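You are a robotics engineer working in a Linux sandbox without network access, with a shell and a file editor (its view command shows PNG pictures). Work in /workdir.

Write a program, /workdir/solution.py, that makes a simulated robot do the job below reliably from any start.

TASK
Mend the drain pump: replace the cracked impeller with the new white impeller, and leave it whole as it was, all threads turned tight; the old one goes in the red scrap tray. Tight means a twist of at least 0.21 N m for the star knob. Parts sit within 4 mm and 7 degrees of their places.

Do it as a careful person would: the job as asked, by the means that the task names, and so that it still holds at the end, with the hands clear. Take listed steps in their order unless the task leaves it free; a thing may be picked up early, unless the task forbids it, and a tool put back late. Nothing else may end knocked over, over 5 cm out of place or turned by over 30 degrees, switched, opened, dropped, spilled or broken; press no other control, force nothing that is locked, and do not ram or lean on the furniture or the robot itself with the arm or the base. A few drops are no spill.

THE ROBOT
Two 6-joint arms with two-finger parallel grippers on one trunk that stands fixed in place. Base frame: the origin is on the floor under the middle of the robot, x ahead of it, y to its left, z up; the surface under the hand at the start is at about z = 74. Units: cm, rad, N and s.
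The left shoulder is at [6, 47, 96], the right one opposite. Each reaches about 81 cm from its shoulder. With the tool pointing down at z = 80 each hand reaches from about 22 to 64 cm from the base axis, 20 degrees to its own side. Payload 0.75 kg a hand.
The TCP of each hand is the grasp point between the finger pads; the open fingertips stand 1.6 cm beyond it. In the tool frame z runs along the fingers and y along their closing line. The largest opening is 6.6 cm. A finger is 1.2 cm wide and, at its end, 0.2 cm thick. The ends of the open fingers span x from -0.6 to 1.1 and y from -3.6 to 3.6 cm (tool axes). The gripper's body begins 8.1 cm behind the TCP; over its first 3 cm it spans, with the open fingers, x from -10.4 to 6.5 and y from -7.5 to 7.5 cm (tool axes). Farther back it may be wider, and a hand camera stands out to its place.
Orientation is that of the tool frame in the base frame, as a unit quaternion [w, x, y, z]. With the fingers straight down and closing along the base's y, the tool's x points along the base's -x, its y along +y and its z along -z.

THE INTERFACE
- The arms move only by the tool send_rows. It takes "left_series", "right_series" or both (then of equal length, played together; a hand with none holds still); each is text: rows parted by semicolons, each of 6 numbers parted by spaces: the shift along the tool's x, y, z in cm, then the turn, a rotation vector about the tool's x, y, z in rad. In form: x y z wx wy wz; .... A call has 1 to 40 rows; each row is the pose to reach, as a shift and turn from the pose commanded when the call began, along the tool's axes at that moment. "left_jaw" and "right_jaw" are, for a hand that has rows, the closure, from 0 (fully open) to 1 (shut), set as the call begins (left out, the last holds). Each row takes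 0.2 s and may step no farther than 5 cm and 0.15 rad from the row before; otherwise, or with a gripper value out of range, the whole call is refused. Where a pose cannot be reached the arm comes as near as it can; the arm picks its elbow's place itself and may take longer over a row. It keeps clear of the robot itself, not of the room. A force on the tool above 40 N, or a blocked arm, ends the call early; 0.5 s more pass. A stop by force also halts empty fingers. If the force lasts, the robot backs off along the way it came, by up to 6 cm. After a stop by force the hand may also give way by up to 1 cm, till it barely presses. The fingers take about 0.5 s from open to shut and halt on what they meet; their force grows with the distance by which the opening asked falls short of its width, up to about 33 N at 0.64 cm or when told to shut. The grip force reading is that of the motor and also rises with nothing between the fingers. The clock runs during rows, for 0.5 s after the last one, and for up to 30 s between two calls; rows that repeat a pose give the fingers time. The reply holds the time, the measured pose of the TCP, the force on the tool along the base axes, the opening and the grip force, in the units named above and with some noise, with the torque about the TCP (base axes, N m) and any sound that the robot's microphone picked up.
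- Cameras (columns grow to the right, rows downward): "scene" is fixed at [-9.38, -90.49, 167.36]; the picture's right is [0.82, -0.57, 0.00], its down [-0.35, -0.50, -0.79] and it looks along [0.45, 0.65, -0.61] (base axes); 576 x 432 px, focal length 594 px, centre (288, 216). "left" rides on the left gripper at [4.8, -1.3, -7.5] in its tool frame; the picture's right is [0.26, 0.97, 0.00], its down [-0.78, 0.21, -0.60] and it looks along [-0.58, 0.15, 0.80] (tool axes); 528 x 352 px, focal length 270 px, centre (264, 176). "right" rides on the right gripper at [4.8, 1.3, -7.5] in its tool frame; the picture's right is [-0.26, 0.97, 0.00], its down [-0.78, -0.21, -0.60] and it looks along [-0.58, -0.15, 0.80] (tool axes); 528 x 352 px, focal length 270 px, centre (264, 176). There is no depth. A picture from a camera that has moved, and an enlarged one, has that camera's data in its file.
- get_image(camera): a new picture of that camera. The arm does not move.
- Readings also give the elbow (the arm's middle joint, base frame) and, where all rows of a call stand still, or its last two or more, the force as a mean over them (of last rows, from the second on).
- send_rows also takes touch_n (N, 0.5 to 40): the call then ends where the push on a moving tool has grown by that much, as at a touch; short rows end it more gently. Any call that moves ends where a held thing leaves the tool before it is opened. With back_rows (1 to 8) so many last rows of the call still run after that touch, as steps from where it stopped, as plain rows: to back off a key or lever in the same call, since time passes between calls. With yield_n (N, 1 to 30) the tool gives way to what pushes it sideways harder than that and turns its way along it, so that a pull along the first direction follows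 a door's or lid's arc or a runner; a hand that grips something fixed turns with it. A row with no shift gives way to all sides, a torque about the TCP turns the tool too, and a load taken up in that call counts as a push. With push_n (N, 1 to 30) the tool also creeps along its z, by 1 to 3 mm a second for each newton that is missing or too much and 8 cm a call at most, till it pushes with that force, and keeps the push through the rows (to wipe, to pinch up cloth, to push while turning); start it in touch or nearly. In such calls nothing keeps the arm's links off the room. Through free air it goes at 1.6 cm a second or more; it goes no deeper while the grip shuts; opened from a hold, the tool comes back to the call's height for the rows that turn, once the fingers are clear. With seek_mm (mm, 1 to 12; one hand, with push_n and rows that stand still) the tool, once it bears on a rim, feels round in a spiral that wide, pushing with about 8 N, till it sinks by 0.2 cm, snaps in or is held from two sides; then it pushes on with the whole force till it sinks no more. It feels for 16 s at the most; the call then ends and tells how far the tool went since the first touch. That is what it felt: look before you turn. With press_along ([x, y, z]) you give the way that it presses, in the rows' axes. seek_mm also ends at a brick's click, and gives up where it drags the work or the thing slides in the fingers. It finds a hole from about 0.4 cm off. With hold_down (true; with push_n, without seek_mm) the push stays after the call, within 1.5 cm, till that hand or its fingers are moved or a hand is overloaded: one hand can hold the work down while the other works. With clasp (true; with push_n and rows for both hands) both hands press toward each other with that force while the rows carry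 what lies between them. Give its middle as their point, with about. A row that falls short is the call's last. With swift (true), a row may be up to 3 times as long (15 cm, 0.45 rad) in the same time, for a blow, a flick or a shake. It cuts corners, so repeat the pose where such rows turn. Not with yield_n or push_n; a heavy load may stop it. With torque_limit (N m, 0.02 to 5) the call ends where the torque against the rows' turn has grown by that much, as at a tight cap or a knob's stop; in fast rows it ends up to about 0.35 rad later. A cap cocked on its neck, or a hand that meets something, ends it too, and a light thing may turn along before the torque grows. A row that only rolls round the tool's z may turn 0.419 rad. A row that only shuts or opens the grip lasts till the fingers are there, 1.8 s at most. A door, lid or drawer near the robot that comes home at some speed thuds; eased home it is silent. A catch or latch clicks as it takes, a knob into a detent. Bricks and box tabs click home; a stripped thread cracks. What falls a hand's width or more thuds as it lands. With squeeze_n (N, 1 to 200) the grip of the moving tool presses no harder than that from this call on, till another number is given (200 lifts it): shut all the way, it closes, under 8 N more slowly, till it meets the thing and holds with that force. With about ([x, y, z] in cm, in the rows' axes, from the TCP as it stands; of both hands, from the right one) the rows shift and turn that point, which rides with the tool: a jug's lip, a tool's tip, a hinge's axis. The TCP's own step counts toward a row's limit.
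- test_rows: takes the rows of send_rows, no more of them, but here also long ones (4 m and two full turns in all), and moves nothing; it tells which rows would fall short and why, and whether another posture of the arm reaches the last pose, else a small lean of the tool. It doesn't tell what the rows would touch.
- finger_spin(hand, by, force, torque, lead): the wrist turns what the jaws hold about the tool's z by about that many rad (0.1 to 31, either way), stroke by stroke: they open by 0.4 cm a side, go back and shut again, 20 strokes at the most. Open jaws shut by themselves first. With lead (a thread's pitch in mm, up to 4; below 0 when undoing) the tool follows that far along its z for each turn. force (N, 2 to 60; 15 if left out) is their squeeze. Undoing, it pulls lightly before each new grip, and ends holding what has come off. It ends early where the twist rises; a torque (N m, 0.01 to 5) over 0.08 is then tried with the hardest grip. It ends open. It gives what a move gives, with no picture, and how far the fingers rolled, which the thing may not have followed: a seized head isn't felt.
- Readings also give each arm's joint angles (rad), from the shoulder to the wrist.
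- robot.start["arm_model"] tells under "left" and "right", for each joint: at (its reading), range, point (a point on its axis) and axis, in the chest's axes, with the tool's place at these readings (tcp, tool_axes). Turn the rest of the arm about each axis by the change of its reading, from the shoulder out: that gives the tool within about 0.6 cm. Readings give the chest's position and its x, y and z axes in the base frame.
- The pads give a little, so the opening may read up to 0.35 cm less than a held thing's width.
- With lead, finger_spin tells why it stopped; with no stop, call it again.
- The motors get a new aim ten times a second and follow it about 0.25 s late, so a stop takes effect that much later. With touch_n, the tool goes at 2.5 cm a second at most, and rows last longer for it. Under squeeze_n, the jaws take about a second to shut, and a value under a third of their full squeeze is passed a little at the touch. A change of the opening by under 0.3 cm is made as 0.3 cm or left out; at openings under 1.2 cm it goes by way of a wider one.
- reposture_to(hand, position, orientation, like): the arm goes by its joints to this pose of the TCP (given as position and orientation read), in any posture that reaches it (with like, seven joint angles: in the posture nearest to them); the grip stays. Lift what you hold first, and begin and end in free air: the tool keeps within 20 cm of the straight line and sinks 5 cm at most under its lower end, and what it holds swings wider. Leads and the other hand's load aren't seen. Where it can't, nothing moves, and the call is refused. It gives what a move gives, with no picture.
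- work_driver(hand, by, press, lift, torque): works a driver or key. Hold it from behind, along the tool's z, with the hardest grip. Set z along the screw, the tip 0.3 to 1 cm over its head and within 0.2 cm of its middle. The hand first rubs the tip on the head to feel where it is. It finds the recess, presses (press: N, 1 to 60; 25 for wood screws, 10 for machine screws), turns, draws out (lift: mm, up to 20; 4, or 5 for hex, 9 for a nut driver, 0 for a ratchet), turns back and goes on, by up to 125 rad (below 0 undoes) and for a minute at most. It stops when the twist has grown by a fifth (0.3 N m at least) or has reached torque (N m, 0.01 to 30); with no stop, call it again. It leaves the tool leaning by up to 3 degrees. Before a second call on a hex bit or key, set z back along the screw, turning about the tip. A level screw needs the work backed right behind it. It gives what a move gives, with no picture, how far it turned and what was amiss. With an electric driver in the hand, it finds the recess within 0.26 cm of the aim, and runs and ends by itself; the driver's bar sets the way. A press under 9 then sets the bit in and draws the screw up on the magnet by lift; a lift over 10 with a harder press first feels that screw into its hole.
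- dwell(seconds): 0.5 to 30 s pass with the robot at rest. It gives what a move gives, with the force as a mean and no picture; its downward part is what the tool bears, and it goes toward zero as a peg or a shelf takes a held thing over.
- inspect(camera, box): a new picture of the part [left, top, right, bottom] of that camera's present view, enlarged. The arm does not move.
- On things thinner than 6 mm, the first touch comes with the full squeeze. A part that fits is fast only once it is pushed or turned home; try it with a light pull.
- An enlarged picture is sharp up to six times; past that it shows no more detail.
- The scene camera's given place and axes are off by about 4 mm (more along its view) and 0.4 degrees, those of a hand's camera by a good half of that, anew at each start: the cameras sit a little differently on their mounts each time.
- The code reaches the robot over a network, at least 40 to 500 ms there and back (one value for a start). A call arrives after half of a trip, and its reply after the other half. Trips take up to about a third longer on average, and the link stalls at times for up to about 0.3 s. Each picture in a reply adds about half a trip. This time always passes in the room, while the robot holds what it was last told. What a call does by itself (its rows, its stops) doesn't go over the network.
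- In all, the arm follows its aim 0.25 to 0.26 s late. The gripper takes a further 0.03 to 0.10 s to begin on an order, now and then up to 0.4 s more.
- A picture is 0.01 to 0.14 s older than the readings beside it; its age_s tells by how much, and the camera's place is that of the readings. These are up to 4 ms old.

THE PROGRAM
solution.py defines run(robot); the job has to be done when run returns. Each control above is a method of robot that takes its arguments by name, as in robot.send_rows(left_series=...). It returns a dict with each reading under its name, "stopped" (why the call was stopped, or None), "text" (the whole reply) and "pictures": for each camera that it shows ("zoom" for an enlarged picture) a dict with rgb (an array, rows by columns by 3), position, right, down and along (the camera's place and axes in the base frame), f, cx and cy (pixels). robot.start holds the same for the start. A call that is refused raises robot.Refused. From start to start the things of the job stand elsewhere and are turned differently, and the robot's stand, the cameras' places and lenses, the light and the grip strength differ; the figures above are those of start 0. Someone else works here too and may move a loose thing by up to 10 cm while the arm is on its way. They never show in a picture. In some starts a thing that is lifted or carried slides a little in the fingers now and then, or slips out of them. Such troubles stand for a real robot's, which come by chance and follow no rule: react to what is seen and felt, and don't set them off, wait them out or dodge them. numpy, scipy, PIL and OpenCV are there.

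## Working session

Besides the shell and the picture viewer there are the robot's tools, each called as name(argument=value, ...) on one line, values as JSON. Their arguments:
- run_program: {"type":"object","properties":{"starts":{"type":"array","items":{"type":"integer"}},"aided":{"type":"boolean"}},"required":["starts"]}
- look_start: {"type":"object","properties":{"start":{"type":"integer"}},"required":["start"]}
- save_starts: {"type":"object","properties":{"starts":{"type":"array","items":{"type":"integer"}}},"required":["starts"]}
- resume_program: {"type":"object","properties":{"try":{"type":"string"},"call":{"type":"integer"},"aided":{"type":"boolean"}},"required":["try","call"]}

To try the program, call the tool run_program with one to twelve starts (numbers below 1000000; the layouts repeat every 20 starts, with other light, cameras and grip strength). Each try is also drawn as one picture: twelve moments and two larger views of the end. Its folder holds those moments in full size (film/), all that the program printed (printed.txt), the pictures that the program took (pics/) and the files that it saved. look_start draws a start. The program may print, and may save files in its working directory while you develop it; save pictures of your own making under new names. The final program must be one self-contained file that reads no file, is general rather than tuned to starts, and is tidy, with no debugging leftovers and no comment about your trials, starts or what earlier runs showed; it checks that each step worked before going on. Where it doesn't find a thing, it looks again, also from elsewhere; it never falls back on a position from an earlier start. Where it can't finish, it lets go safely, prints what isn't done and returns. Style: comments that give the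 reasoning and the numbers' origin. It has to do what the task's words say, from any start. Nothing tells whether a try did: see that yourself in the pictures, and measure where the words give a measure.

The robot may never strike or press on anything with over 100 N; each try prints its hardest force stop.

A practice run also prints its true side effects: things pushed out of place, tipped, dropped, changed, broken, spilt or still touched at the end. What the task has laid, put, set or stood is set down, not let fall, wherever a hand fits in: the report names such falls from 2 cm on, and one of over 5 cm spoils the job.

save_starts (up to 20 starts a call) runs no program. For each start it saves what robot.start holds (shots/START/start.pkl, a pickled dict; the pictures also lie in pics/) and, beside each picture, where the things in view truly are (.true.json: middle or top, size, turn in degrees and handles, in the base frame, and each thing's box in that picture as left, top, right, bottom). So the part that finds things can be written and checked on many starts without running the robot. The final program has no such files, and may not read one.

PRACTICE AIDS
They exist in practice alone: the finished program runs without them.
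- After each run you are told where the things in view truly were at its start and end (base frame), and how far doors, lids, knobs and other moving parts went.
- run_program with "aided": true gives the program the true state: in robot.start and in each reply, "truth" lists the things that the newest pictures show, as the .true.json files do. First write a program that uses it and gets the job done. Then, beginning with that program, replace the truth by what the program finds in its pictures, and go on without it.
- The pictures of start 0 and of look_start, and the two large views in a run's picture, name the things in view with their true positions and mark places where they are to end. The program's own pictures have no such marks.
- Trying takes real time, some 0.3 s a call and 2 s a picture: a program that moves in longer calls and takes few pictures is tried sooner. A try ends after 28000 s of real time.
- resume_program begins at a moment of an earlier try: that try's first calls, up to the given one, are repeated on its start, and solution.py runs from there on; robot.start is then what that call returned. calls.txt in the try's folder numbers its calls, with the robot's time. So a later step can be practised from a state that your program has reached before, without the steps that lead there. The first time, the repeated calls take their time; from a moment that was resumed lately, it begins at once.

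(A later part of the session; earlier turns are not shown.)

```bash
cd /workdir && sed -n 1,370p src/e_job.py
```

```text
# ---------------------------------------------------------------------------
# The table: what is where, and how a part gets from one place to another.
# ---------------------------------------------------------------------------

TABLE_Z = 74.0
# Where a hand looks when a thing isn't where it was last seen: the table within reach.
SWEEP = [np.array([x, y]) for x in (30, 50) for y in (-50, -32, -14, 4, 22, 40)]
# Where the parts are best laid down, from the pump: each knob on its own side, and nothing
# tall in the lanes to the pump's left and right, which the hands use for the impeller.
LAYBY = {KNOBS[0]: (-10, -13), KNOBS[1]: (-10, 13), HOUSING: (-6, -28), GUARD: (0, -16),
         NEW: (8, -16), OLD: (0, 16)}


def is_red(rgb):
    """Red to pink; wood and the browned impeller have more green than blue."""
    red, green, blue = np.moveaxis(rgb.astype(float), -1, 0)
    return (red - green > 0.15 * red + 8) & (green - blue < 0.6 * (red - green))


def has_its_colour(part, view, where):
    """The two impellers differ in colour only: the new one's hub is white, the old one's brown."""
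    colours = view.colours(carry(where, ring(0.3, 1.95, count=8)))
    if part not in (OLD, NEW) or not len(colours):
        return True
    red, _, blue = np.median(colours, 0)
    return (blue > 0.7 * red) == (part is NEW)


def leaning(tip, heading, lean):
    """The tool pose with the fingertips' middle at `tip`, pointing along `heading` and down."""
    return pose(tip, turn([0, 0, heading]) @ turn([0, -lean, 0]) @ DOWN) @ pose([-0.36, 0, -1.58])


def backed(tool, distance):
    return tool @ pose([0, 0, -distance])


class Table:
    def __init__(self, robot):
        self.right, self.left = Hand(robot, "right"), Hand(robot, "left")
        self.mounted = {part: part.seat for part in (OLD, GUARD, HOUSING, *KNOBS)}
        self.laybys = {}
        # Where to look first: ahead of the robot, to its right, to its left.
        self.last = {PUMP: np.array([48, -10]), NEW: np.array([50, -38])}
        self.tray = np.array([50, 15])
        self.attempt = 0

    # -- what is where

    def shape_of(self, part):
        """The pump's shape takes in what shows of the parts on it. A knob's lobes are left
        out, since it turns."""
        shape = part.shape
        if part is PUMP:
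            for other, where in self.mounted.items():
                if other in KNOBS:
                    shape += Shape(other.shape.solids).at(where)
                elif other is HOUSING or HOUSING not in self.mounted:
                    shape += other.shape.at(where)
        return shape

    def where(self, hand, part):
        if part in self.mounted:
            return hand.where(PUMP.name) @ self.mounted[part]
        return hand.where(part.name)

    def off_seat(self, hand, part):
        """How far a held or mounted part is from its seat, in the pump's axes."""
        where = inverse(hand.where(PUMP.name)) @ hand.held() if hand.part is part else self.mounted[part]
        return inverse(part.seat) @ where

    def sits(self, hand, part, height):
        """Whether a part is on its seat, or up to `height` over it, to 0.3 cm and 5 degrees."""
        off = self.off_seat(hand, part)
        askew = max(tilt_of(off), abs(wrap(yaw_of(off), part.period)) * (part in (GUARD, HOUSING)))
        return norm(off[:2, 3]) < 0.3 and off[2, 3] < height + 0.3 and askew < 0.09

    def on_table(self, hand, place):
        return np.r_[place[:2], hand.where(PUMP.name)[2, 3] if PUMP.name in hand.things else TABLE_Z]

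    def see(self, hand, part, drift=0.6):
        """One picture: of what the hand holds, of the part, and of the pump if it sits on that."""
        view = hand.look()
        if hand.part is not None:
            self.see_hold(hand, view)
        base = PUMP if part in self.mounted else part
        if not hand.observe(view, base.name, self.shape_of(base), hand.load(), drift):
            raise Setback(f"the {base.name} isn't where it was")
        if part in self.mounted and not self.see_mounted(hand, view, part):
            raise Setback(f"the {part.name} doesn't show on the pump")
        self.last[part] = self.where(hand, part)[:2, 3]
        return view

    def see_mounted(self, hand, view, part):
        """Measures how a part sits on the pump. It is on its stud, shaft or ring, but it may
        be turned, and it may stand higher."""
        pump = inverse(hand.camera()) @ hand.where(PUMP.name)
        last = self.mounted.pop(part)
        others = [(self.shape_of(PUMP), pump)]
        yaws = (0,) if part is HOUSING else np.arange(0, part.period - 0.01, np.pi / 12)
        starts = [pump @ standing([*part.seat[:2, 3], last[2, 3] + up], yaw_of(last) + yaw)
                  for yaw in yaws for up in (0, 0.4, 0.8)]
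        starts.sort(key=lambda start: -view.likeness(part.shape, start, others))
        fit = max((view.fit(part.shape, start, [0.06, 0.06, 0.4, 0.02, 0.02, 0.15], others)
                   for start in starts[:3]), key=Fit.merit)
        self.mounted[part] = inverse(pump) @ fit.where if fit.share >= SEEN else last
        return fit.share >= SEEN

    def see_hold(self, hand, view):
        """Measures how the held part lies in the fingers; it may have slid or swung in them."""
        part, tool = hand.part, hand.tool_in_camera()
        spread = [0.2, 0.2, 0.2, 0.05, 0.05, 0.08]
        fit = view.fit(part.shape, hand.hold, spread)
        if fit.share < 0.75:
            starts = [tool @ nudge([x, 0, z, 0, swing, 0]) @ inverse(tool) @ hand.hold
                      for x in np.arange(-0.6, 0.7, 0.2) for z in np.arange(-0.4, 1.3, 0.2)
                      for swing in (-0.2, 0, 0.2)]
            starts.sort(key=lambda start: -view.likeness(part.shape, start))
            fit = max([fit] + [view.fit(part.shape, start, spread) for start in starts[:4]], key=Fit.merit)
        if fit.share < SEEN:
            raise Setback(f"the {part.name} doesn't show in the fingers")
        hand.hold = fit.where

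    def vantages(self, hand, near):
        """Looks at `near`, then at the table from there outward, then at all of it again
        from other sides. Yields each picture with the place that it is aimed at."""
        places = [place for place in SWEEP if norm(place - hand.shoulder[:2]) < 70]
        for twist in (0, 1.3):
            for place in [near] + sorted(places, key=lambda place: norm(place - near[:2])):
                place = self.on_table(hand, place)
                self.travel(hand, hand.facing(place, 32, twist), None if hand.part else OPEN)
                yield hand.look(), place

    def find(self, hand, part):
        """Finds a thing that lies on the table or the board, and makes sure from close by."""
        for view, place in self.vantages(hand, self.last[part]):
            where = self.spot(hand, view, part, place, 14)
            if where is None:
                continue
            place = self.on_table(hand, carry(where, part.grip / 2 * UP))
            self.travel(hand, hand.facing(place, 24))
            view = hand.look()
            where = self.spot(hand, view, part, place, 4)
            if where is None:
                continue
            if part is PUMP:
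                where = standing(self.on_table(hand, where[:3, 3]), yaw_of(where))
                hand.note(part.name, where, [2, 2, 0.05, 0.001, 0.001, 0.1])
            else:
                hand.note(part.name, where, [1, 1, 0.5, 0.1, 0.1, 0.2])
            if hand.observe(view, part.name, self.shape_of(part)):
                self.last[part] = hand.where(part.name)[:2, 3]
                return hand.where(part.name)
        raise Setback(f"the {part.name} is nowhere to be seen")

    def around(self, hand, part):
        """The shapes and poses of all known things but this one."""
        return [(self.shape_of(other), hand.where(other.name)) for other in PARTS
                if other.name in hand.things and other not in (part, hand.part, *self.mounted)]

    def spot(self, hand, view, part, place, radius):
        """The pose of the best match near this place that isn't in or behind a known thing."""
        shape, camera = self.shape_of(part), hand.camera()
        others = [(other, inverse(camera) @ where) for other, where in self.around(hand, part)]
        starts = [start for postures in part.postures
                  for start in view.search(shape, camera, place + 0.4 * UP, radius, postures, others, 6)]
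        fits = [view.fit(shape, start, [1, 1, 0.5, 0.1, 0.1, 0.2], others, (5, 4, 2.5, 1.5, 1, 1))
                for start in starts]
        for fit in sorted(fits, key=Fit.merit, reverse=True):
            where = camera @ fit.where
            if part is PUMP and HOUSING not in self.mounted and where[:3, 0] @ hand.where(PUMP.name)[:3, 0] < 0:
                continue        # without the outlet, its two ends look much alike
            if fit.share > SEEN + 0.08 and fit.count > 40 and has_its_colour(part, view, fit.where):
                return where
        return None

    def find_tray(self):
        """The middle of a red patch of the tray's size, 13 by 11 cm."""
        hand = self.left
        for view, place in self.vantages(hand, self.tray):
            steps = np.arange(-22, 22, 0.25)
            spots = view.project(carry(inverse(hand.camera()), square(steps) + place + 1.3 * UP))
            red = (is_red(lookup(view.rgb, spots)) & view.usable(spots)).reshape(len(steps), -1)
            for patch in cv2.findContours(red.astype(np.uint8), cv2.RETR_EXTERNAL, cv2.CHAIN_APPROX_NONE)[0]:
                middle, sides, _ = cv2.minAreaRect(steps[patch[:, 0]].astype(np.float32))
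                if 10 < min(sides) and 12 < max(sides) < 17:
                    self.tray = place + [*middle, 0]
                    return
        raise Setback("the red tray is nowhere to be seen")

    def bare_place(self, part, wish, allowed):
        """The place nearest to `wish` where the table shows no edge of anything."""
        hand = self.right
        wish = self.on_table(hand, wish)
        patch = square(np.arange(-1, 1.001, 0.025)) * [*part.room, 0]
        for twist in (0, 1.3, -1.3):
            self.travel(hand, hand.facing(wish, 38, twist), None if hand.part else OPEN)
            view, world = hand.look(), inverse(hand.camera())
            for place in sorted(square(np.arange(-9, 10, 1.5)) + wish, key=lambda place: norm(place - wish)):
                spots = view.project(carry(world, patch + place))
                edges = norm(lookup(view.edge_field(1.0), spots)) > 0.45
                if allowed(place) and view.usable(spots).all() and edges.mean() < 0.002:
                    return place
        raise Setback(f"there is no room for the {part.name}")

    def layby(self, part):
        """A bare place for a part, so far from the pump that the gripper's body clears it."""
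        if part not in self.laybys:
            pump = self.right.where(PUMP.name)[:2, 3]
            self.laybys[part] = self.bare_place(part, pump + LAYBY[part],
                                                lambda place: place[0] > 24 and norm(place[:2] - pump) > 15.5)
        return self.laybys[part]

    # -- taking and setting down

    def travel(self, hand, goal, jaw=None):
        """Up, across and down. The housing's inlet and the knobs on the pump stand 11.9 cm
        high and all else under 8.3; a part is carried no higher than it has to be."""
        here = hand.tool()
        route = np.linspace(here[:2, 3], goal[:2, 3], 30)
        clear = 13.5 + 1.6
        if hand.part is not None:
            tall = [self.where(self.right, part)[:2, 3] for part in (HOUSING, *KNOBS) if part in self.mounted]
            clear = hand.part.grip + (13.5 if any(norm(route - top).min() < 5.2 for top in tall) else 9)
        height = self.on_table(hand, route[0])[2] + clear
        if norm(route[-1] - route[0]) > 2:
            if here[2, 3] < height - 0.5:
                hand.move(shifted(here, (height - here[2, 3]) * UP), speed=1.5)
            if goal[2, 3] < height - 0.5:
                hand.move(shifted(goal, (height - goal[2, 3]) * UP), jaw)
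        hand.move(goal, jaw, speed=3)

    def park(self, hand):
        """Ahead of its shoulder, out of the other hand's way."""
        self.travel(hand, hand.pointing(hand.shoulder * [0, 0.85, 0] + [34, 0, 100]))

    def grip_pose(self, hand, part, up=0.0, twist=0.0):
        """Along the part's axis, the fingers on two lobes, two vanes' ends, or in line with the
        housing's ears; of these ways the one nearest to `twist` from the wrist's middle."""
        where = self.where(hand, part)
        place, yaw = carry(where, [0, 0, part.grip + up]), yaw_of(where)
        wish = hand.bearing(place) + twist
        across = np.pi / 6 if part in KNOBS else 0
        wish += wrap(yaw + across - wish, min(part.period, np.pi))
        if tilt_of(where) < 0.15:
            return hand.pointing(place, wish)
        return pose(place, where[:3, :3] @ turn([0, 0, wish - yaw]) @ DOWN)

    def reach(self, hand, part, twist=0.0):
        """Brings the open fingers round a part, looking on the way."""
        self.travel(hand, self.grip_pose(hand, part, 7, twist), part.opening)
        for up in (2.8, 0):
            self.see(hand, part)
            hand.settle(self.grip_pose(hand, part, up, twist), speed=1.0, tries=3)
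        if norm(hand.tool()[:3, 3] - self.grip_pose(hand, part, 0, twist)[:3, 3]) > 0.6:
            raise Setback(f"the fingers don't get round the {part.name}")

    def take(self, hand, part):
        """Shuts the fingers on a part, and from then on keeps track of it in them."""
        hand.shut(part)
        hand.part, hand.hold = part, inverse(hand.camera()) @ self.where(hand, part)
        self.mounted.pop(part, None)
        self.see_hold(hand, hand.look())

    def fetch(self, hand, part):
        """Picks a part up from wherever it is. A peg of the board may be in a finger's way, so
        each attempt comes a quarter turn round from the one before."""
        if tilt_of(self.find(hand, part)) > 0.7:
            raise Setback(f"the {part.name} has fallen over")
        self.reach(hand, part, self.attempt % 2 * np.pi / 2)
        self.take(hand, part)

    def release(self, hand, up=4.5):
        """Opens, rises, and notes the part where it was let go."""
        part, where = hand.part, hand.held()
        hand.note(part.name, where, [0.3, 0.3, 0.2, 0.03, 0.03, 0.1])
        self.last[part] = where[:2, 3]
        hand.move(hand.tool(), push=0 * UP)
        hand.open(part.opening)
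        hand.move(shifted(hand.tool(), up * UP), speed=1.0)

    def set_down(self, hand, place):
        part = hand.part
        goal = standing(place, yaw_of(hand.held()))
        self.travel(hand, hand.bringing(shifted(goal, 1.5 * UP)))
        self.see_hold(hand, hand.look())
        hand.move(hand.bringing(shifted(goal, -0.1 * UP)), speed=0.3, push=-2 * UP)
        if hand.held()[2, 3] > place[2] + 0.7:
            del self.laybys[part]
            raise Setback(f"something is under the {part.name}")
        self.release(hand)
        self.see(hand, part)

    def leave_on_pump(self, hand):
        part = hand.part
        self.mounted[part] = part.seat @ self.off_seat(hand, part)
        self.release(hand)


# ---------------------------------------------------------------------------
# The job. Each step starts from what is known, so it can be begun again after a setback.
# ---------------------------------------------------------------------------

# Near full stretch the arms jitter by several mm, so the pump is mended nearer the robot, about
# 44 cm from the right shoulder and still in the left hand's reach, and then put back.
BENCH = np.array([36.0, -15.0])
STROKE = 4 * np.pi / 3          # four lobes, so that the next grip meets lobes again; the wrist has 6.1 rad
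LEAD = 0.1 * STROKE / (2 * np.pi)       # what a stroke makes of the thread's 1 mm pitch
TIGHT = 0.35                    # N m: the 0.21 asked for, and three times the reading's noise
ATTEMPTS = 6


class Job(Table):
    def __init__(self, robot):
        super().__init__(robot)
        self.home, self.snapped = None, False

    def steps(self):
        """The leaflet's order, first backwards."""
        return [("finding the pump", self.find_pump),
                ("bringing the pump within easy reach", self.fetch_pump),
                *((f"taking off the {part.name}", partial(self.take_off, part))
                  for part in (*KNOBS, HOUSING, GUARD)),
                ("scrapping the cracked impeller", self.scrap),
                ("fitting the white impeller", self.fit_impeller),
                *((f"fitting the {part.name}", partial(self.put_on, part)) for part in (GUARD, HOUSING)),
                *((f"screwing on the {knob.name}", partial(self.screw_on, knob)) for knob in KNOBS),
                ("putting the pump back", self.return_pump)]

    # -- the pump

    def find_pump(self):
        for hand in (self.left, self.right):
            hand.resync()
        self.park(self.left)
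        self.find(self.right, PUMP)
        self.survey(self.right)

    def survey(self, hand):
        """Pictures of the pump from several sides tell the arm's own errors."""
        for distance, twist, lean in ((27, 0, 0.1), (24, 1, 0), (24, -1, 0), (22, 0.2, 0.45)):
            top = hand.where(PUMP.name)[:3, 3] + 5 * UP
            self.travel(hand, hand.facing(top, distance, twist, lean), OPEN)
            self.see(hand, PUMP)

    def slide_pump(self, goal):
        """The pump weighs about 9 N, more than a hand's payload, so it stays on the table: the
        hand bears 6 N of it by the inlet and slides it."""
        hand = self.right
        start = hand.where(PUMP.name)
        if norm(start[:2, 3] - goal[:2, 3]) < 1.5 and abs(wrap(yaw_of(start) - yaw_of(goal))) < 0.1:
            return
        far = max(start, goal, key=lambda where: norm(where[:3, 3] - hand.shoulder))
        heading = hand.bearing(far[:3, 3])
        heading += wrap(yaw_of(far) + np.pi / 2 - heading, np.pi)   # the fingers clear of the knobs
        grip = inverse(far) @ hand.pointing(carry(far, PUMP.grip * UP), heading)
        self.travel(hand, backed(start @ grip, 6), PUMP.opening)
        for up in (2.8, 0):
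            self.see(hand, PUMP)
            hand.settle(backed(hand.where(PUMP.name) @ grip, up), speed=1.0, tries=3)
        hand.shut(PUMP)
        if self.home is None:
            self.home = hand.where(PUMP.name)
        hand.part, hand.hold = PUMP, inverse(hand.camera()) @ hand.where(PUMP.name)
        hand.move(hand.tool(), push=6 * UP)
        aim = goal
        for _ in range(2):      # the arm gives under the drag, so the second move aims beyond
            hand.move(hand.bringing(aim), speed=0.8, push=6 * UP)
```

```bash
cd /workdir && sed -n 371,730p src/e_job.py; cat mk.sh; cat devtail.py 2>/dev/null || ls
```

```text
            aim = shifted(goal, np.clip(goal[:3, 3] - hand.held()[:3, 3], -1, 1) * [1, 1, 0])
        self.release_pump()
        self.see(hand, PUMP)
        if norm(hand.where(PUMP.name)[:2, 3] - goal[:2, 3]) > 2:
            raise Setback("the pump didn't slide all the way")

    def release_pump(self):
        hand = self.right
        hand.move(hand.tool(), push=0 * UP)
        where = standing(self.on_table(hand, hand.held()[:3, 3]), yaw_of(hand.held()))
        hand.note(PUMP.name, where, [1, 1, 0.05, 0.001, 0.001, 0.1])
        hand.open(PUMP.opening)
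        hand.move(backed(hand.tool(), 6), speed=1.0)

    def fetch_pump(self):
        if PUMP not in self.laybys:
            self.laybys[PUMP] = self.bare_place(PUMP, BENCH, lambda place: norm(place[:2] - BENCH) < 5)
        self.slide_pump(standing(self.laybys[PUMP], yaw_of(self.right.where(PUMP.name))))
        self.survey(self.right)

    def return_pump(self):
        if self.home is not None:
            self.slide_pump(self.home)
        self.park(self.right)

    # -- taking it apart

    def regrip(self, knob, sense):
        """Opens, rolls back, and sets the fingers on two lobes for a stroke this way round."""
        hand = self.right
        if hand.gap < knob.opening - 0.3:
            hand.move(hand.tool(), push=0 * UP)
            back = wrap(yaw_of(hand.tool() @ pose(axes=DOWN)) - hand.bearing(hand.tool()[:3, 3]))
            hand.roll(back - sense * STROKE / 2, knob.opening, wait=3)
        hand.loosen(PUMP.name, [0.05, 0.05, 0, 0, 0, 0.01])
        self.see(hand, knob)
        hand.settle(self.grip_pose(hand, knob, 0, sense * STROKE / 2), within=0.12, speed=1.0)
        return self.off_seat(hand, knob)[2, 3]

    def unscrew(self, knob):
        """Two strokes more than the thread is long. Only the first needs a hard grip; a light
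        one lets the knob slide in the fingers instead of dragging the pump about."""
        hand = self.right
        self.reach(hand, knob, -STROKE / 2)
        height = np.clip(self.off_seat(hand, knob)[2, 3], 0, knob.rest)
        for stroke in range(round((knob.rest - height) / LEAD) + 2):
            if stroke:
                height = self.regrip(knob, -1)
            hand.shut(knob, 10 if stroke else 200)
            hand.roll(-STROKE)
        if height < knob.rest - 0.22:
            raise Setback(f"the {knob.name} hasn't risen off its thread")

    def take_off(self, part):
        hand = self.right
        if part not in self.mounted:
            where = self.find(hand, part)
            if tilt_of(where) < 0.15 and norm(where[:2, 3] - self.layby(part)[:2]) < 2:
                return
            self.fetch(hand, part)
            return self.set_down(hand, self.layby(part))
        place = self.layby(part)
        if part in KNOBS:
            self.unscrew(part)
        else:
            self.reach(hand, part)
        self.take(hand, part)
        # A short lift first shows whether it is free.
        tool = hand.tool()
        hand.move(shifted(tool, 1.0 * UP), speed=0.4)
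        self.see(hand, PUMP)
        if self.off_seat(hand, part)[2, 3] < part.rest + 0.3:
            hand.move(tool, speed=0.4)
            raise Setback(f"the {part.name} doesn't come off")
        hand.move(shifted(tool, (part.entry + 2) * UP), speed=0.5)
        self.set_down(hand, place)

    def pull_impeller(self):
        """The impeller sits tighter than the motor is heavy, so the right hand's open fingers
        hold the flange down from one side while the left hand pulls from the other. Both lean,
        which keeps the grippers' bodies apart."""
        right, left = self.right, self.left
        pump = right.where(PUMP.name)
        self.travel(right, right.pointing(pump[:3, 3] + [-6, -20, 22]))
        left.note(PUMP.name, pump, [0.7, 0.7, 0.05, 0.001, 0.001, 0.03])
        for heading, lean, roll, distance in ((-1.05, 0.45, 0, 14), (-0.5, 0.6, 0.9, 11),
                                              (-1.65, 0.5, -0.9, 11), (-np.pi / 2, np.pi / 4, 0, 10)):
            tool = leaning(left.where(PUMP.name)[:3, 3] + 4 * UP, heading, lean) @ standing([0, 0, 0], roll)
            left.move(backed(tool, distance), OPEN)
            self.see(left, PUMP)
        self.see(left, OLD)

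        def pinch(back):
            where = self.where(left, OLD)
            heading = wrap(yaw_of(where), OLD.period) - np.pi / 2
            tip = where[:3, 3] + turn([0, 0, heading]) @ [0.55, 0, 0.85]
            return backed(leaning(tip, heading, np.pi / 4), back)

        def straddle(up):
            where = right.where(PUMP.name)
            heading = wrap(yaw_of(where), np.pi) + np.pi / 2
            tip = where[:3, 3] + turn([0, 0, heading]) @ [-0.6, 0, FLANGE_Z + 0.45 + up]
            return leaning(tip, heading, 0.96)

        left.move(pinch(12), OLD.opening)
        right.move(backed(straddle(5), 6), 6.2)
        right.move(straddle(3.5), speed=2)
        for up in (2.2, 1.0):
            self.see(right, PUMP)
            right.settle(straddle(up), tries=3, speed=2)
        for force in (5, 24):
            right.move(straddle(0), speed=0.3, push=-force * UP)
        for back in (6, 3, 0):
            left.settle(pinch(back), tries=3, speed=2)
            if back:
                self.see(left, OLD)
        self.take(left, OLD)
        tool, left.heard = left.tool(), ""
        for force in range(6, 37, 3):
            left.move(tool, speed=0.3, push=force * UP)
            if "pop" in left.heard or left.tool()[2, 3] > tool[2, 3] + 0.6:
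                break
        else:
            raise Setback("the cracked impeller doesn't come off")
        left.move(shifted(tool, 4 * UP), speed=0.6)
        left.move(shifted(tool, [0, 12, 4]))
        right.move(straddle(0), push=0 * UP)
        right.move(straddle(3), speed=1.0)
        right.move(backed(straddle(5), 6))

    def scrap(self):
        right, left = self.right, self.left
        if OLD in self.mounted:
            self.pull_impeller()
        elif left.part is not OLD:
            if norm(self.last[OLD] - left.shoulder[:2]) > 60:   # the right hand passes it on
                self.fetch(right, OLD)
                self.set_down(right, self.layby(OLD))
            self.park(right)
            if self.is_scrapped():
                return
            self.fetch(left, OLD)
        self.find_tray()
        self.see_hold(left, left.look())
        # The impeller goes down level, but for a lean over 0.6 rad the gripper's body would land first.
        lean = min(np.arccos(abs((inverse(left.tool_in_camera()) @ left.hold)[2, 2])), 0.6)

        def goal(up):
            tool = left.pointing(self.tray + 3 * UP, lean=lean)
            body = carry(tool @ inverse(left.tool()) @ left.held(), np.vstack([ring(1.9, 0), ring(1.9, 1.7)]))
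            return shifted(tool, self.tray + (0.4 + up) * UP - [*body.mean(0)[:2], body[:, 2].min()])

        self.travel(left, goal(5))
        view = left.look()
        self.see_hold(left, view)
        if is_red(view.colours(carry(inverse(left.camera()), ring(4, 0.4) + self.tray))).mean() < 0.6:
            raise Setback("the red tray isn't where it was")
        left.move(goal(0), speed=0.5, push=-1 * UP)
        self.release(left, 6)
        if not self.is_scrapped():
            raise Setback("the cracked impeller isn't in the tray")

    def is_scrapped(self):
        where = self.find(self.left, OLD)
        self.find_tray()
        self.park(self.left)
        return norm(where[:2, 3] - self.tray[:2]) < 4.5

    # -- putting it together

    def lower_onto_pump(self, part):
        """Lines the held part up over its seat, with the part and the pump in one picture,
        and lowers it until it rests there."""
        hand = self.right
        yaw = yaw_of(self.off_seat(hand, part))
        yaw += hand.bearing(hand.where(PUMP.name)[:3, 3]) - hand.bearing(hand.tool()[:3, 3])
        seat = part.seat @ standing([0, 0, 0], yaw - wrap(yaw, part.period))

        def goal(up):
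            return hand.bringing(hand.where(PUMP.name) @ shifted(seat, up * UP))

        self.travel(hand, goal(4.5))
        self.see(hand, PUMP)
        hand.settle(goal(part.entry + 2), tries=2, speed=1.0)
        self.see(hand, PUMP)
        for look in range(10):
            hand.settle(goal(part.entry + 0.4), within=0.07, speed=0.5)
            self.see(hand, PUMP)
            if norm(self.off_seat(hand, part)[:2, 3]) < 0.08 + 0.01 * look:
                hand.move(goal(part.rest), speed=0.3, push=-3 * UP)
                self.see(hand, PUMP)
                if self.sits(hand, part, part.rest - 0.05):
                    return
        hand.move(goal(part.entry + 2), speed=0.5)
        raise Setback(f"the {part.name} doesn't go down onto its seat")

    def fit_impeller(self):
        """It is home once it has snapped onto the shaft, or is seen to have sunk the last 2 mm."""
        hand = self.right
        if NEW not in self.mounted:
            self.fetch(hand, NEW)
            self.lower_onto_pump(NEW)
        elif not self.snapped:
            self.reach(hand, NEW)
            self.take(hand, NEW)
        if not self.snapped:
            tool, hand.heard = hand.tool(), ""
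            try:
                for force in (10, 18, 26, 32, 38):
                    if "snap" not in hand.heard:
                        hand.move(tool, speed=0.3, push=-force * UP)
            finally:
                self.snapped = "snap" in hand.heard
            self.see(hand, PUMP)
            self.snapped |= self.off_seat(hand, NEW)[2, 3] < 0.08
            self.leave_on_pump(hand)
        self.see(hand, NEW)
        if not self.snapped:
            raise Setback("the white impeller hasn't snapped home")

    def put_on(self, part):
        hand = self.right
        if part not in self.mounted:
            self.fetch(hand, part)
        else:
            self.reach(hand, part)
            self.take(hand, part)
        self.lower_onto_pump(part)
        self.leave_on_pump(hand)
        self.see(hand, part)
        if not self.sits(hand, part, 0):
            raise Setback(f"the {part.name} doesn't sit right")

    def screw_on(self, knob):
        hand = self.right
        if knob in self.mounted:
            self.reach(hand, knob, STROKE / 2)
        else:
            self.fetch(hand, knob)
            self.lower_onto_pump(knob)
            self.mounted[knob], hand.part = knob.seat @ self.off_seat(hand, knob), None
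            hand.roll(STROKE / 2)       # so that the thread holds it before the fingers let go
        for stroke in range(16):
            height = self.regrip(knob, 1)
            if stroke > 4 and height > knob.rest - 0.15:
                break
            hand.shut(knob, 8 if height > 0.25 else 20)
            hand.move(hand.tool(), push=-3 * UP)
            if hand.roll(STROKE, step=0.3, torque_limit=0.15) and self.tighten(knob):
                hand.move(hand.tool(), push=0 * UP)
                hand.open(knob.opening)
                self.see(hand, knob)
                if self.sits(hand, knob, 0):
                    return hand.move(shifted(hand.tool(), 4.5 * UP), speed=1.0)
                break
        # It doesn't run down, so it is taken off and started afresh.
        hand.move(hand.tool(), push=0 * UP)
        hand.open(knob.opening)
        self.take_off(knob)
        raise Setback(f"the {knob.name} doesn't run down its stud")

    def tighten(self, knob):
        """Small steps, of about 0.03 N m each, until the twist reads TIGHT more than it does
        with empty fingers. Pressing down keeps the pump from turning along."""
        hand, idle = self.right, []
        self.regrip(knob, 1)
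        hand.roll(-0.12)
        for _ in range(4):
            hand.roll(0.03)
            idle.append(hand.twist)
        friction, twists = max(np.mean(idle), 0.05), [0]
        hand.shut(knob, 200)
        hand.move(hand.tool(), push=-10 * UP)
        for _ in range(45):
            hand.roll(0.03)
            twists.append(hand.twist - friction)
            if np.mean(twists[-2:]) > TIGHT:
                print(f"The {knob.name} is tight at {np.mean(twists[-2:]):.2f} N m.")
                return True
        return False

    # -- after a setback

    def free_hands(self):
        """Takes all force off, and lets go of whatever can stay where it is. Gives the part
        that has slipped out, if any."""
        lost = None
        for hand in (self.left, self.right):
            hand.resync()
            part = hand.part
            if part is PUMP:
                hand.part = None if hand.has_lost() else PUMP
                self.release_pump()
            elif part is None or hand.has_lost():
                if part is not None:
                    lost, self.last[part] = part, hand.held()[:2, 3]
                hand.open(min(hand.gap + 1.2, OPEN))
            elif self.sits(hand, part, part.rest):
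                self.leave_on_pump(hand)
        return lost

    def recover(self):
        """Empties the right hand, and looks afresh at the pump and at what may have dropped
        back onto it. The left hand may keep the cracked impeller."""
        hand, lost = self.right, self.free_hands()
        self.park(self.left)
        if hand.part is not None:
            self.set_down(hand, self.layby(hand.part))
        if PUMP.name not in hand.things:
            return
        self.travel(hand, hand.facing(hand.where(PUMP.name)[:3, 3] + 5 * UP, 22), OPEN)
        try:
            view = self.see(hand, PUMP, drift=1.5)
        except Setback:
            self.find(hand, PUMP)
            view = self.see(hand, PUMP)
        if lost and norm(self.last[lost] - (hand.where(PUMP.name) @ lost.seat)[:2, 3]) < 3:
            self.mounted[lost] = shifted(lost.seat, lost.rest * UP)
            if not self.see_mounted(hand, view, lost):
                del self.mounted[lost]

    def let_go(self):
        """Lowers whatever is still held until it touches, and takes both hands away."""
        self.free_hands()
        for hand in (self.left, self.right):
            if hand.part is not None:
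                where = hand.held()
                place = self.laybys.get(hand.part, self.on_table(hand, where[:3, 3]))
                self.travel(hand, hand.bringing(pose(place + 2 * UP, where[:3, :3])))
                with suppress(Setback):
                    hand.move(hand.bringing(pose(place, where[:3, :3])), speed=0.3)
                self.release(hand)
            self.park(hand)


def run(robot):
    job = Job(robot)
    steps = job.steps()
    while steps and job.attempt < ATTEMPTS:
        name, step = steps[0]
        try:
            if job.attempt:
                job.recover()
            step()
        except (Setback, robot.Refused) as trouble:
            print(f"Setback in {name}: {trouble}.")
            job.attempt += 1
        else:
            steps, job.attempt = steps[1:], 0
    if steps:
        with suppress(Setback, robot.Refused):
            job.let_go()
        print("Not done: " + "; ".join(name for name, _ in steps) + ".")
    else:
        print("The pump is mended.")
#!/bin/bash
# mk.sh 'args of devrun' [extra.py] : builds a development solution.py
cd /workdir; (cat src/[a-e]_*.py devtail.py $2; [ -z "$2" ] && echo "def run(robot): devrun(robot,$1)") > solution.py; python3 -m py_compile solution.py

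# ---- dev helpers
import pickle, time, traceback
np.set_printoptions(precision=2,suppress=True,linewidth=200)
LOGF=open('log.txt','w'); SNAP=True; VERB=True
def log(*a): print(*a,file=LOGF,flush=True)
def overlay(v,items,S=1):
    im=cv2.resize((255*(v.rgb/255.)**0.7).astype(np.uint8),None,fx=S,fy=S,interpolation=cv2.INTER_CUBIC)
    for k,(sh,w) in enumerate(items):
        P,T=v.outline(sh,w,[it for j,it in enumerate(items) if j!=k],spacing=4)
        if not len(P): continue
        sp,n=v.spots_and_normals(w,P,T); d,s=v.nearest_edges(sp,n,1)
        for u,dd,ss in zip(sp,d,s):
            col=(0,255,0) if abs(dd)<1.2 and ss>0.3 else (255,0,0)
            cv2.circle(im,tuple(np.round((u*S-0.5)*16).astype(int)),10,col,-1,cv2.LINE_AA,4)
    return im
def snap(name,v,items=()):
    if SNAP: cv2.imwrite('d%04d_%s.jpg'%(SPY.n,name.replace(' ','')),overlay(v,items)[...,::-1])
class Spy:
    def __init__(s,r):
        global SPY
        s._r=r; s.start=r.start; s.Refused=r.Refused; s.n=0; s.truth={}; SPY=s
    def __getattr__(s,k):
        f=getattr(s._r,k)
        def g(**a):
            s.n+=1; r=f(**a)
            if r.get('truth'): s.truth=r['truth']
            r={x:y for x,y in r.items() if x!='truth'}
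            std=('stops so far','time','left_','right_','chest','right joints','left joints','truth')
            extra=[l for l in r['text'].split('\n') if not l.startswith(std) and l!='taken' and 'of its own' not in l]
            if extra: log('   !!#%d'%s.n,k,{x:y for x,y in a.items() if 'series' not in x},'|'.join(extra))
            return r
        return g
def tr(*names):
    out=['%s %s y%s t%s'%(t['name'].split()[-1],t.get('centre'),t['yaw'],t.get('tilt')) for t in SPY.truth if any(n in t['name'] for n in names)]
    if out: log('      truth',' | '.join(out))
def ps(M): return '%s y%.1f t%.1f'%(M[:3,3],np.degrees(yaw_of(M)),np.degrees(tilt_of(M)))
def st(H,name):
    log('   #%d'%SPY.n,H.side[0],name,'t',H.reply['time'],H.tool()[:3,3],'gap',H.gap,'F',H.force,'M',H.reply[H.side+'_moment'],'q6 %.3f'%H.joints[5])
def after(cls,name,post):
    f=getattr(cls,name)
    def g(s,*a,**k):
        try: r=f(s,*a,**k)
        except Setback as e:
            if name in('see','see_hold') and not getattr(e,'shown',0): e.shown=1; log('   FAIL',name,e,'share %.2f'%LAST['fit'].share,LAST['fit'].count); snap('fail',LAST['view'],[(LAST['shape'],LAST['fit'].where)])
            raise
        post(s,r,*a,**k); return r
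    setattr(cls,name,g)
LAST={}
def _fit(v,r,shape,*a,**k): LAST.update(fit=r,view=v,shape=shape); LAST.setdefault('all',[]).append(r)
after(View,'fit',_fit)
ATTEMPTS=3
def _best():
    f=max(LAST.pop('all',[LAST['fit']]),key=Fit.merit); return '%.2f/%d'%(f.share,f.count)
def _obs(H,r,view,name,shape,others=(),drift=0):
    log('   #%d'%SPY.n,H.side[0],'obs',name,r,_best(),ps(H.where(name)))
after(Hand,'observe',_obs)
after(Table,'see_mounted',lambda J,r,H,v,p: log('      mounted',p.name,r,_best(),ps(inverse(p.seat)@J.mounted[p])))
def _hold(J,r,H,v):
    t=inverse(H.tool_in_camera())@H.hold; log('   #%d'%SPY.n,'hold',H.part.name,_best(),ps(pose(axes=DOWN)@t))
after(Table,'see_hold',_hold)
def _see(J,v,H,p,*a,**k):
    b=PUMP if p in J.mounted else p; w=inverse(H.camera()); items=[(J.shape_of(b),w@H.where(b.name))]+H.load()
    if p in J.mounted: items.append((Shape([],p.shape.marks),w@J.where(H,p))) if p in KNOBS else None
    snap(p.name,v,items)
    if H.part is not None and b is PUMP: log('      over seat',ps(inverse(H.where('pump')@H.part.seat)@H.camera()@H.hold))
after(Table,'see',_see)
def _spot(J,r,H,v,p,place,radius):
    log('   #%d'%SPY.n,'spot',p.name,place,[(round(float(f.share),2),f.count) for f in sorted(LAST.pop('all',[])[-6*len(p.postures):],key=Fit.merit)[::-1][:6]],None if r is None else ps(r)); snap('spot'+p.name,v,[] if r is None else [(J.shape_of(p),inverse(H.camera())@r)])
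after(Table,'spot',_spot)
after(Table,'bare_place',lambda J,r,p,*a: log('   #%d'%SPY.n,'bare',p.name,r))
after(Table,'find_tray',lambda J,r,*a: log('   #%d'%SPY.n,'tray',J.tray))
after(Hand,'shut',lambda H,r,*a,**k: st(H,'shut'))
after(Hand,'roll',lambda H,r,a,*b,**k: st(H,'roll %.2f %s'%(a,r)) if H.gap<3.8 or abs(a)<0.05 else None)
after(Hand,'move',lambda H,r,g,*a,**k: st(H,'push %s goal %s'%(k['push'],g[:3,3])) if k.get('push') is not None and np.any(k['push']) else None)
after(Hand,'settle',lambda H,r,g,*a,**k: log('   #%d'%SPY.n,'settled',(H.tool()-g)[:3,3]*10,'mm') if VERB else None)
BYNAME={p.name:p for p in PARTS}
class Pk(pickle.Pickler):
    def persistent_id(s,o):
        if isinstance(o,Part): return o.name
        if isinstance(o,Spy): return 'robot'
class Upk(pickle.Unpickler):
    def persistent_load(s,i): return SPY if i=='robot' else BYNAME[i]
def ckpt(job,name):
    d={k:v for k,v in job.__dict__.items() if k not in('left','right')}
    hs={k:{a:b for a,b in getattr(job,k).__dict__.items() if a!='reply'} for k in('left','right')}
    Pk(open('ck_%s.pkl'%name,'wb')).dump((SPY.n,d,hs)); log('CKPT',name,SPY.n)
def restore(path):
    n,d,hs=Upk(open(path,'rb')).load(); job=Job.__new__(Job); job.__dict__.update(d); SPY.n=n
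    for k,h in hs.items():
        H=Hand.__new__(Hand); H.__dict__.update(h); H.reply=SPY.start; H.read(SPY.start) if k+'_moment' in SPY.start else None; setattr(job,k,H)
    return job
_print=print
def print(*a,**k):
    if 'file' in k: return _print(*a,**k)
    _print('#%d'%SPY.n,*a); log('>>>>',*a)
def devrun(robot,ck=None,first=0,last=99):
    robot=Spy(robot); job=restore('/workdir/runs/%s/ck_%s.pkl'%(ck,first)) if ck else Job(robot)
    steps=job.steps(); i=int(str(first).split('_')[0])
    while i<len(steps) and i<=last and job.attempt<ATTEMPTS:
        name,step=steps[i]
        log('=== STEP',i,name,'attempt',job.attempt,'cpu %.0f'%time.process_time())
        try:
            if job.attempt: job.recover(); log('--- recovered',[p.name for p in job.mounted])
            step()
        except (Setback,robot.Refused) as e:
            print('Setback in',name,':',e); log('     at',' > '.join('%s:%d'%(f.name,f.lineno) for f in traceback.extract_tb(e.__traceback__) if f.name not in('g','devrun')))
            job.attempt+=1; ckpt(job,'%d_%d'%(i,job.attempt)); tr('')
        except Exception as e:
            print('XXXX',traceback.format_exc()); tr(''); return
        else:
            job.attempt=0; i+=1; tr('motor','knob','housing','guard','impeller'); ckpt(job,i)
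    if job.attempt:
        print('GIVING UP'); job.let_go()
    else: print('done up to',i,'cpu %.0f'%time.process_time())
```

```bash
cd /workdir && cat src/[a-e]_*.py > solution.py && python3 -m py_compile solution.py && ls runs | tail -3; ls
```

```text
030_start8
030_start9
031_start5
G.pkl
G2.pkl
G3.pkl
__pycache__
base0.py
base5.py
dev.py
devtail.py
devtail_old.py
exp1.py
exp10.py
exp11.py
exp12.py
exp2.py
exp3.py
exp4.py
exp5.py
exp6.py
exp7.py
exp8.py
exp9.py
fits.pkl
g1.py
g2.py
g3.py
g4.py
g5.py
g6.py
g7.py
k1.py
k2.py
m0.png
m1.png
mk.sh
mont.py
o1.py
old_d_hand.py
pics
q1.py
runs
s1.py
sh.py
shots
solution.py
src
src_v1
start0
top.py
vt.py
```

run_program(starts=[12])

```text
start 12: the program ran to its end; ended at 1509 s after 679 calls; force stops 0; side effects: none; picture: runs/032_start12/film.png
truly, at the start (base frame, cm): pump motor middle [49.0, -14.0, 77.5], turned -90.0 degrees; pump housing middle [47.6, -14.0, 82.6], turned -90.0 degrees; white impeller middle [53.1, -45.5, 75.8], turned -71.0 degrees; star knob middle [49.0, -8.3, 82.5], turned -90.0 degrees; star knob middle [49.0, -19.7, 82.5], turned -90.0 degrees; scrap top [52.6, 15.1, 74.4], turned -85.0 degrees; spares board middle [51.7, -41.3, 75.1], turned -91.0 degrees; red scrap tray middle [52.6, 15.1, 75.2], turned -85.0 degrees
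truly, at the end (base frame, cm): pump motor middle [49.8, -14.9, 77.5], turned -90.0 degrees; pump housing middle [48.4, -14.9, 82.6], turned -90.0 degrees; star knob middle [49.8, -9.2, 82.5], turned -21.0 degrees; star knob middle [49.8, -20.6, 82.5], turned 40.0 degrees; cracked impeller middle [53.1, 15.0, 75.4], turned -33.0 degrees; scrap top [52.7, 15.0, 74.4], turned -85.0 degrees; spares board middle [51.7, -41.3, 75.1], turned -91.0 degrees; red scrap tray middle [52.7, 15.0, 75.2], turned -85.0 degrees
The first knob is tight at 0.35 N m.
The second knob is tight at 0.41 N m.
The pump is mended.
```

View /workdir/runs/032_start12/film.png

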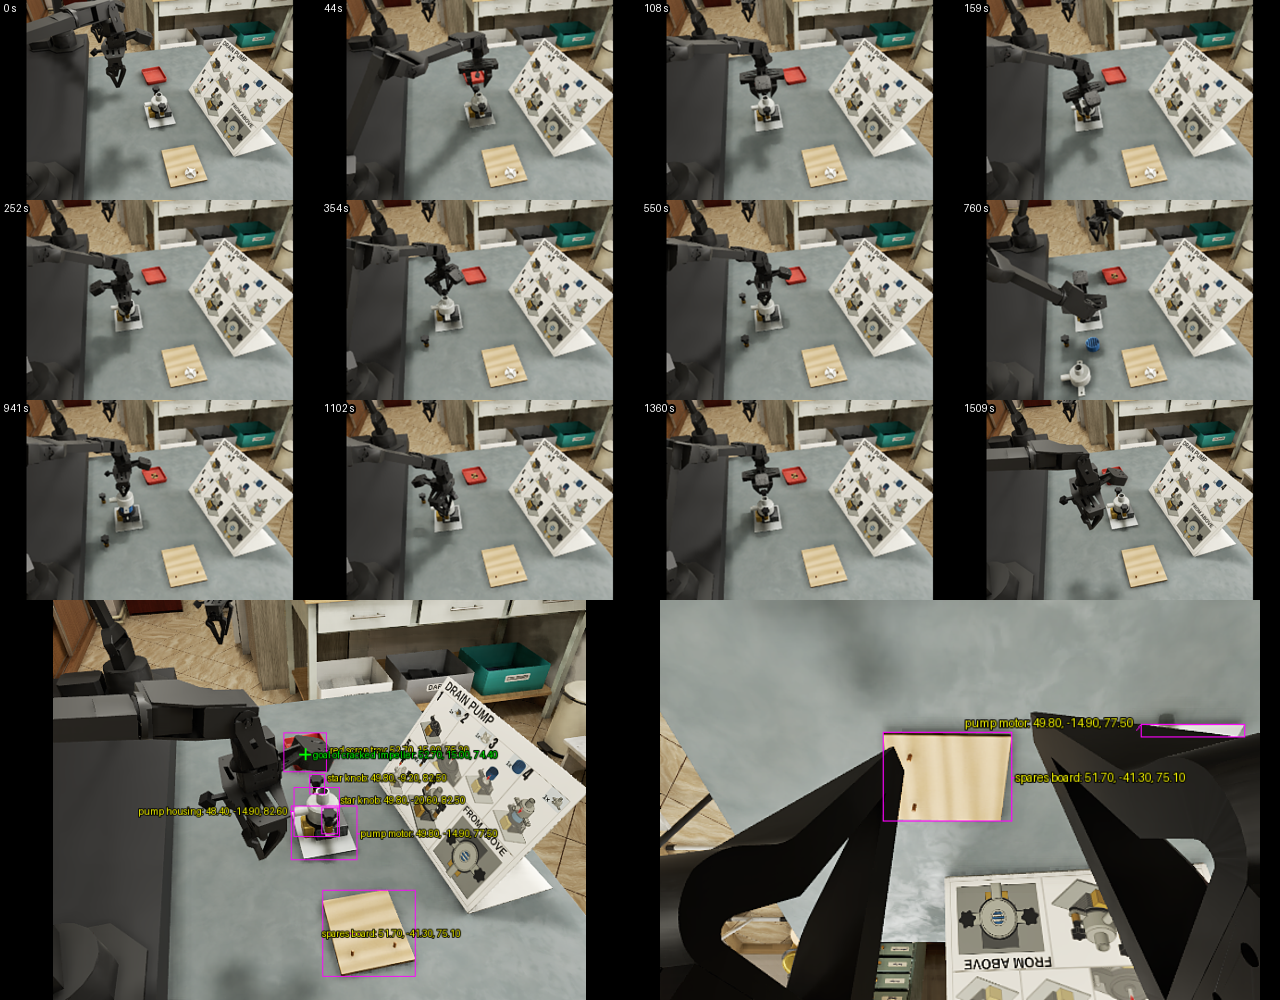

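```bash
cd /workdir && ls runs/032_start12 | head -20 && cat runs/032_start12/printed.txt && tail -5 runs/032_start12/calls.txt
```

```text
calls.txt
film
film.png
pics
printed.txt
solution.py
The first knob is tight at 0.35 N m.
The second knob is tight at 0.41 N m.
The pump is mended.
675 1498.7 s send_rows
676 1500.4 s send_rows
677 1504.0 s send_rows
678 1504.2 s get_image
679 1509.3 s send_rows
```

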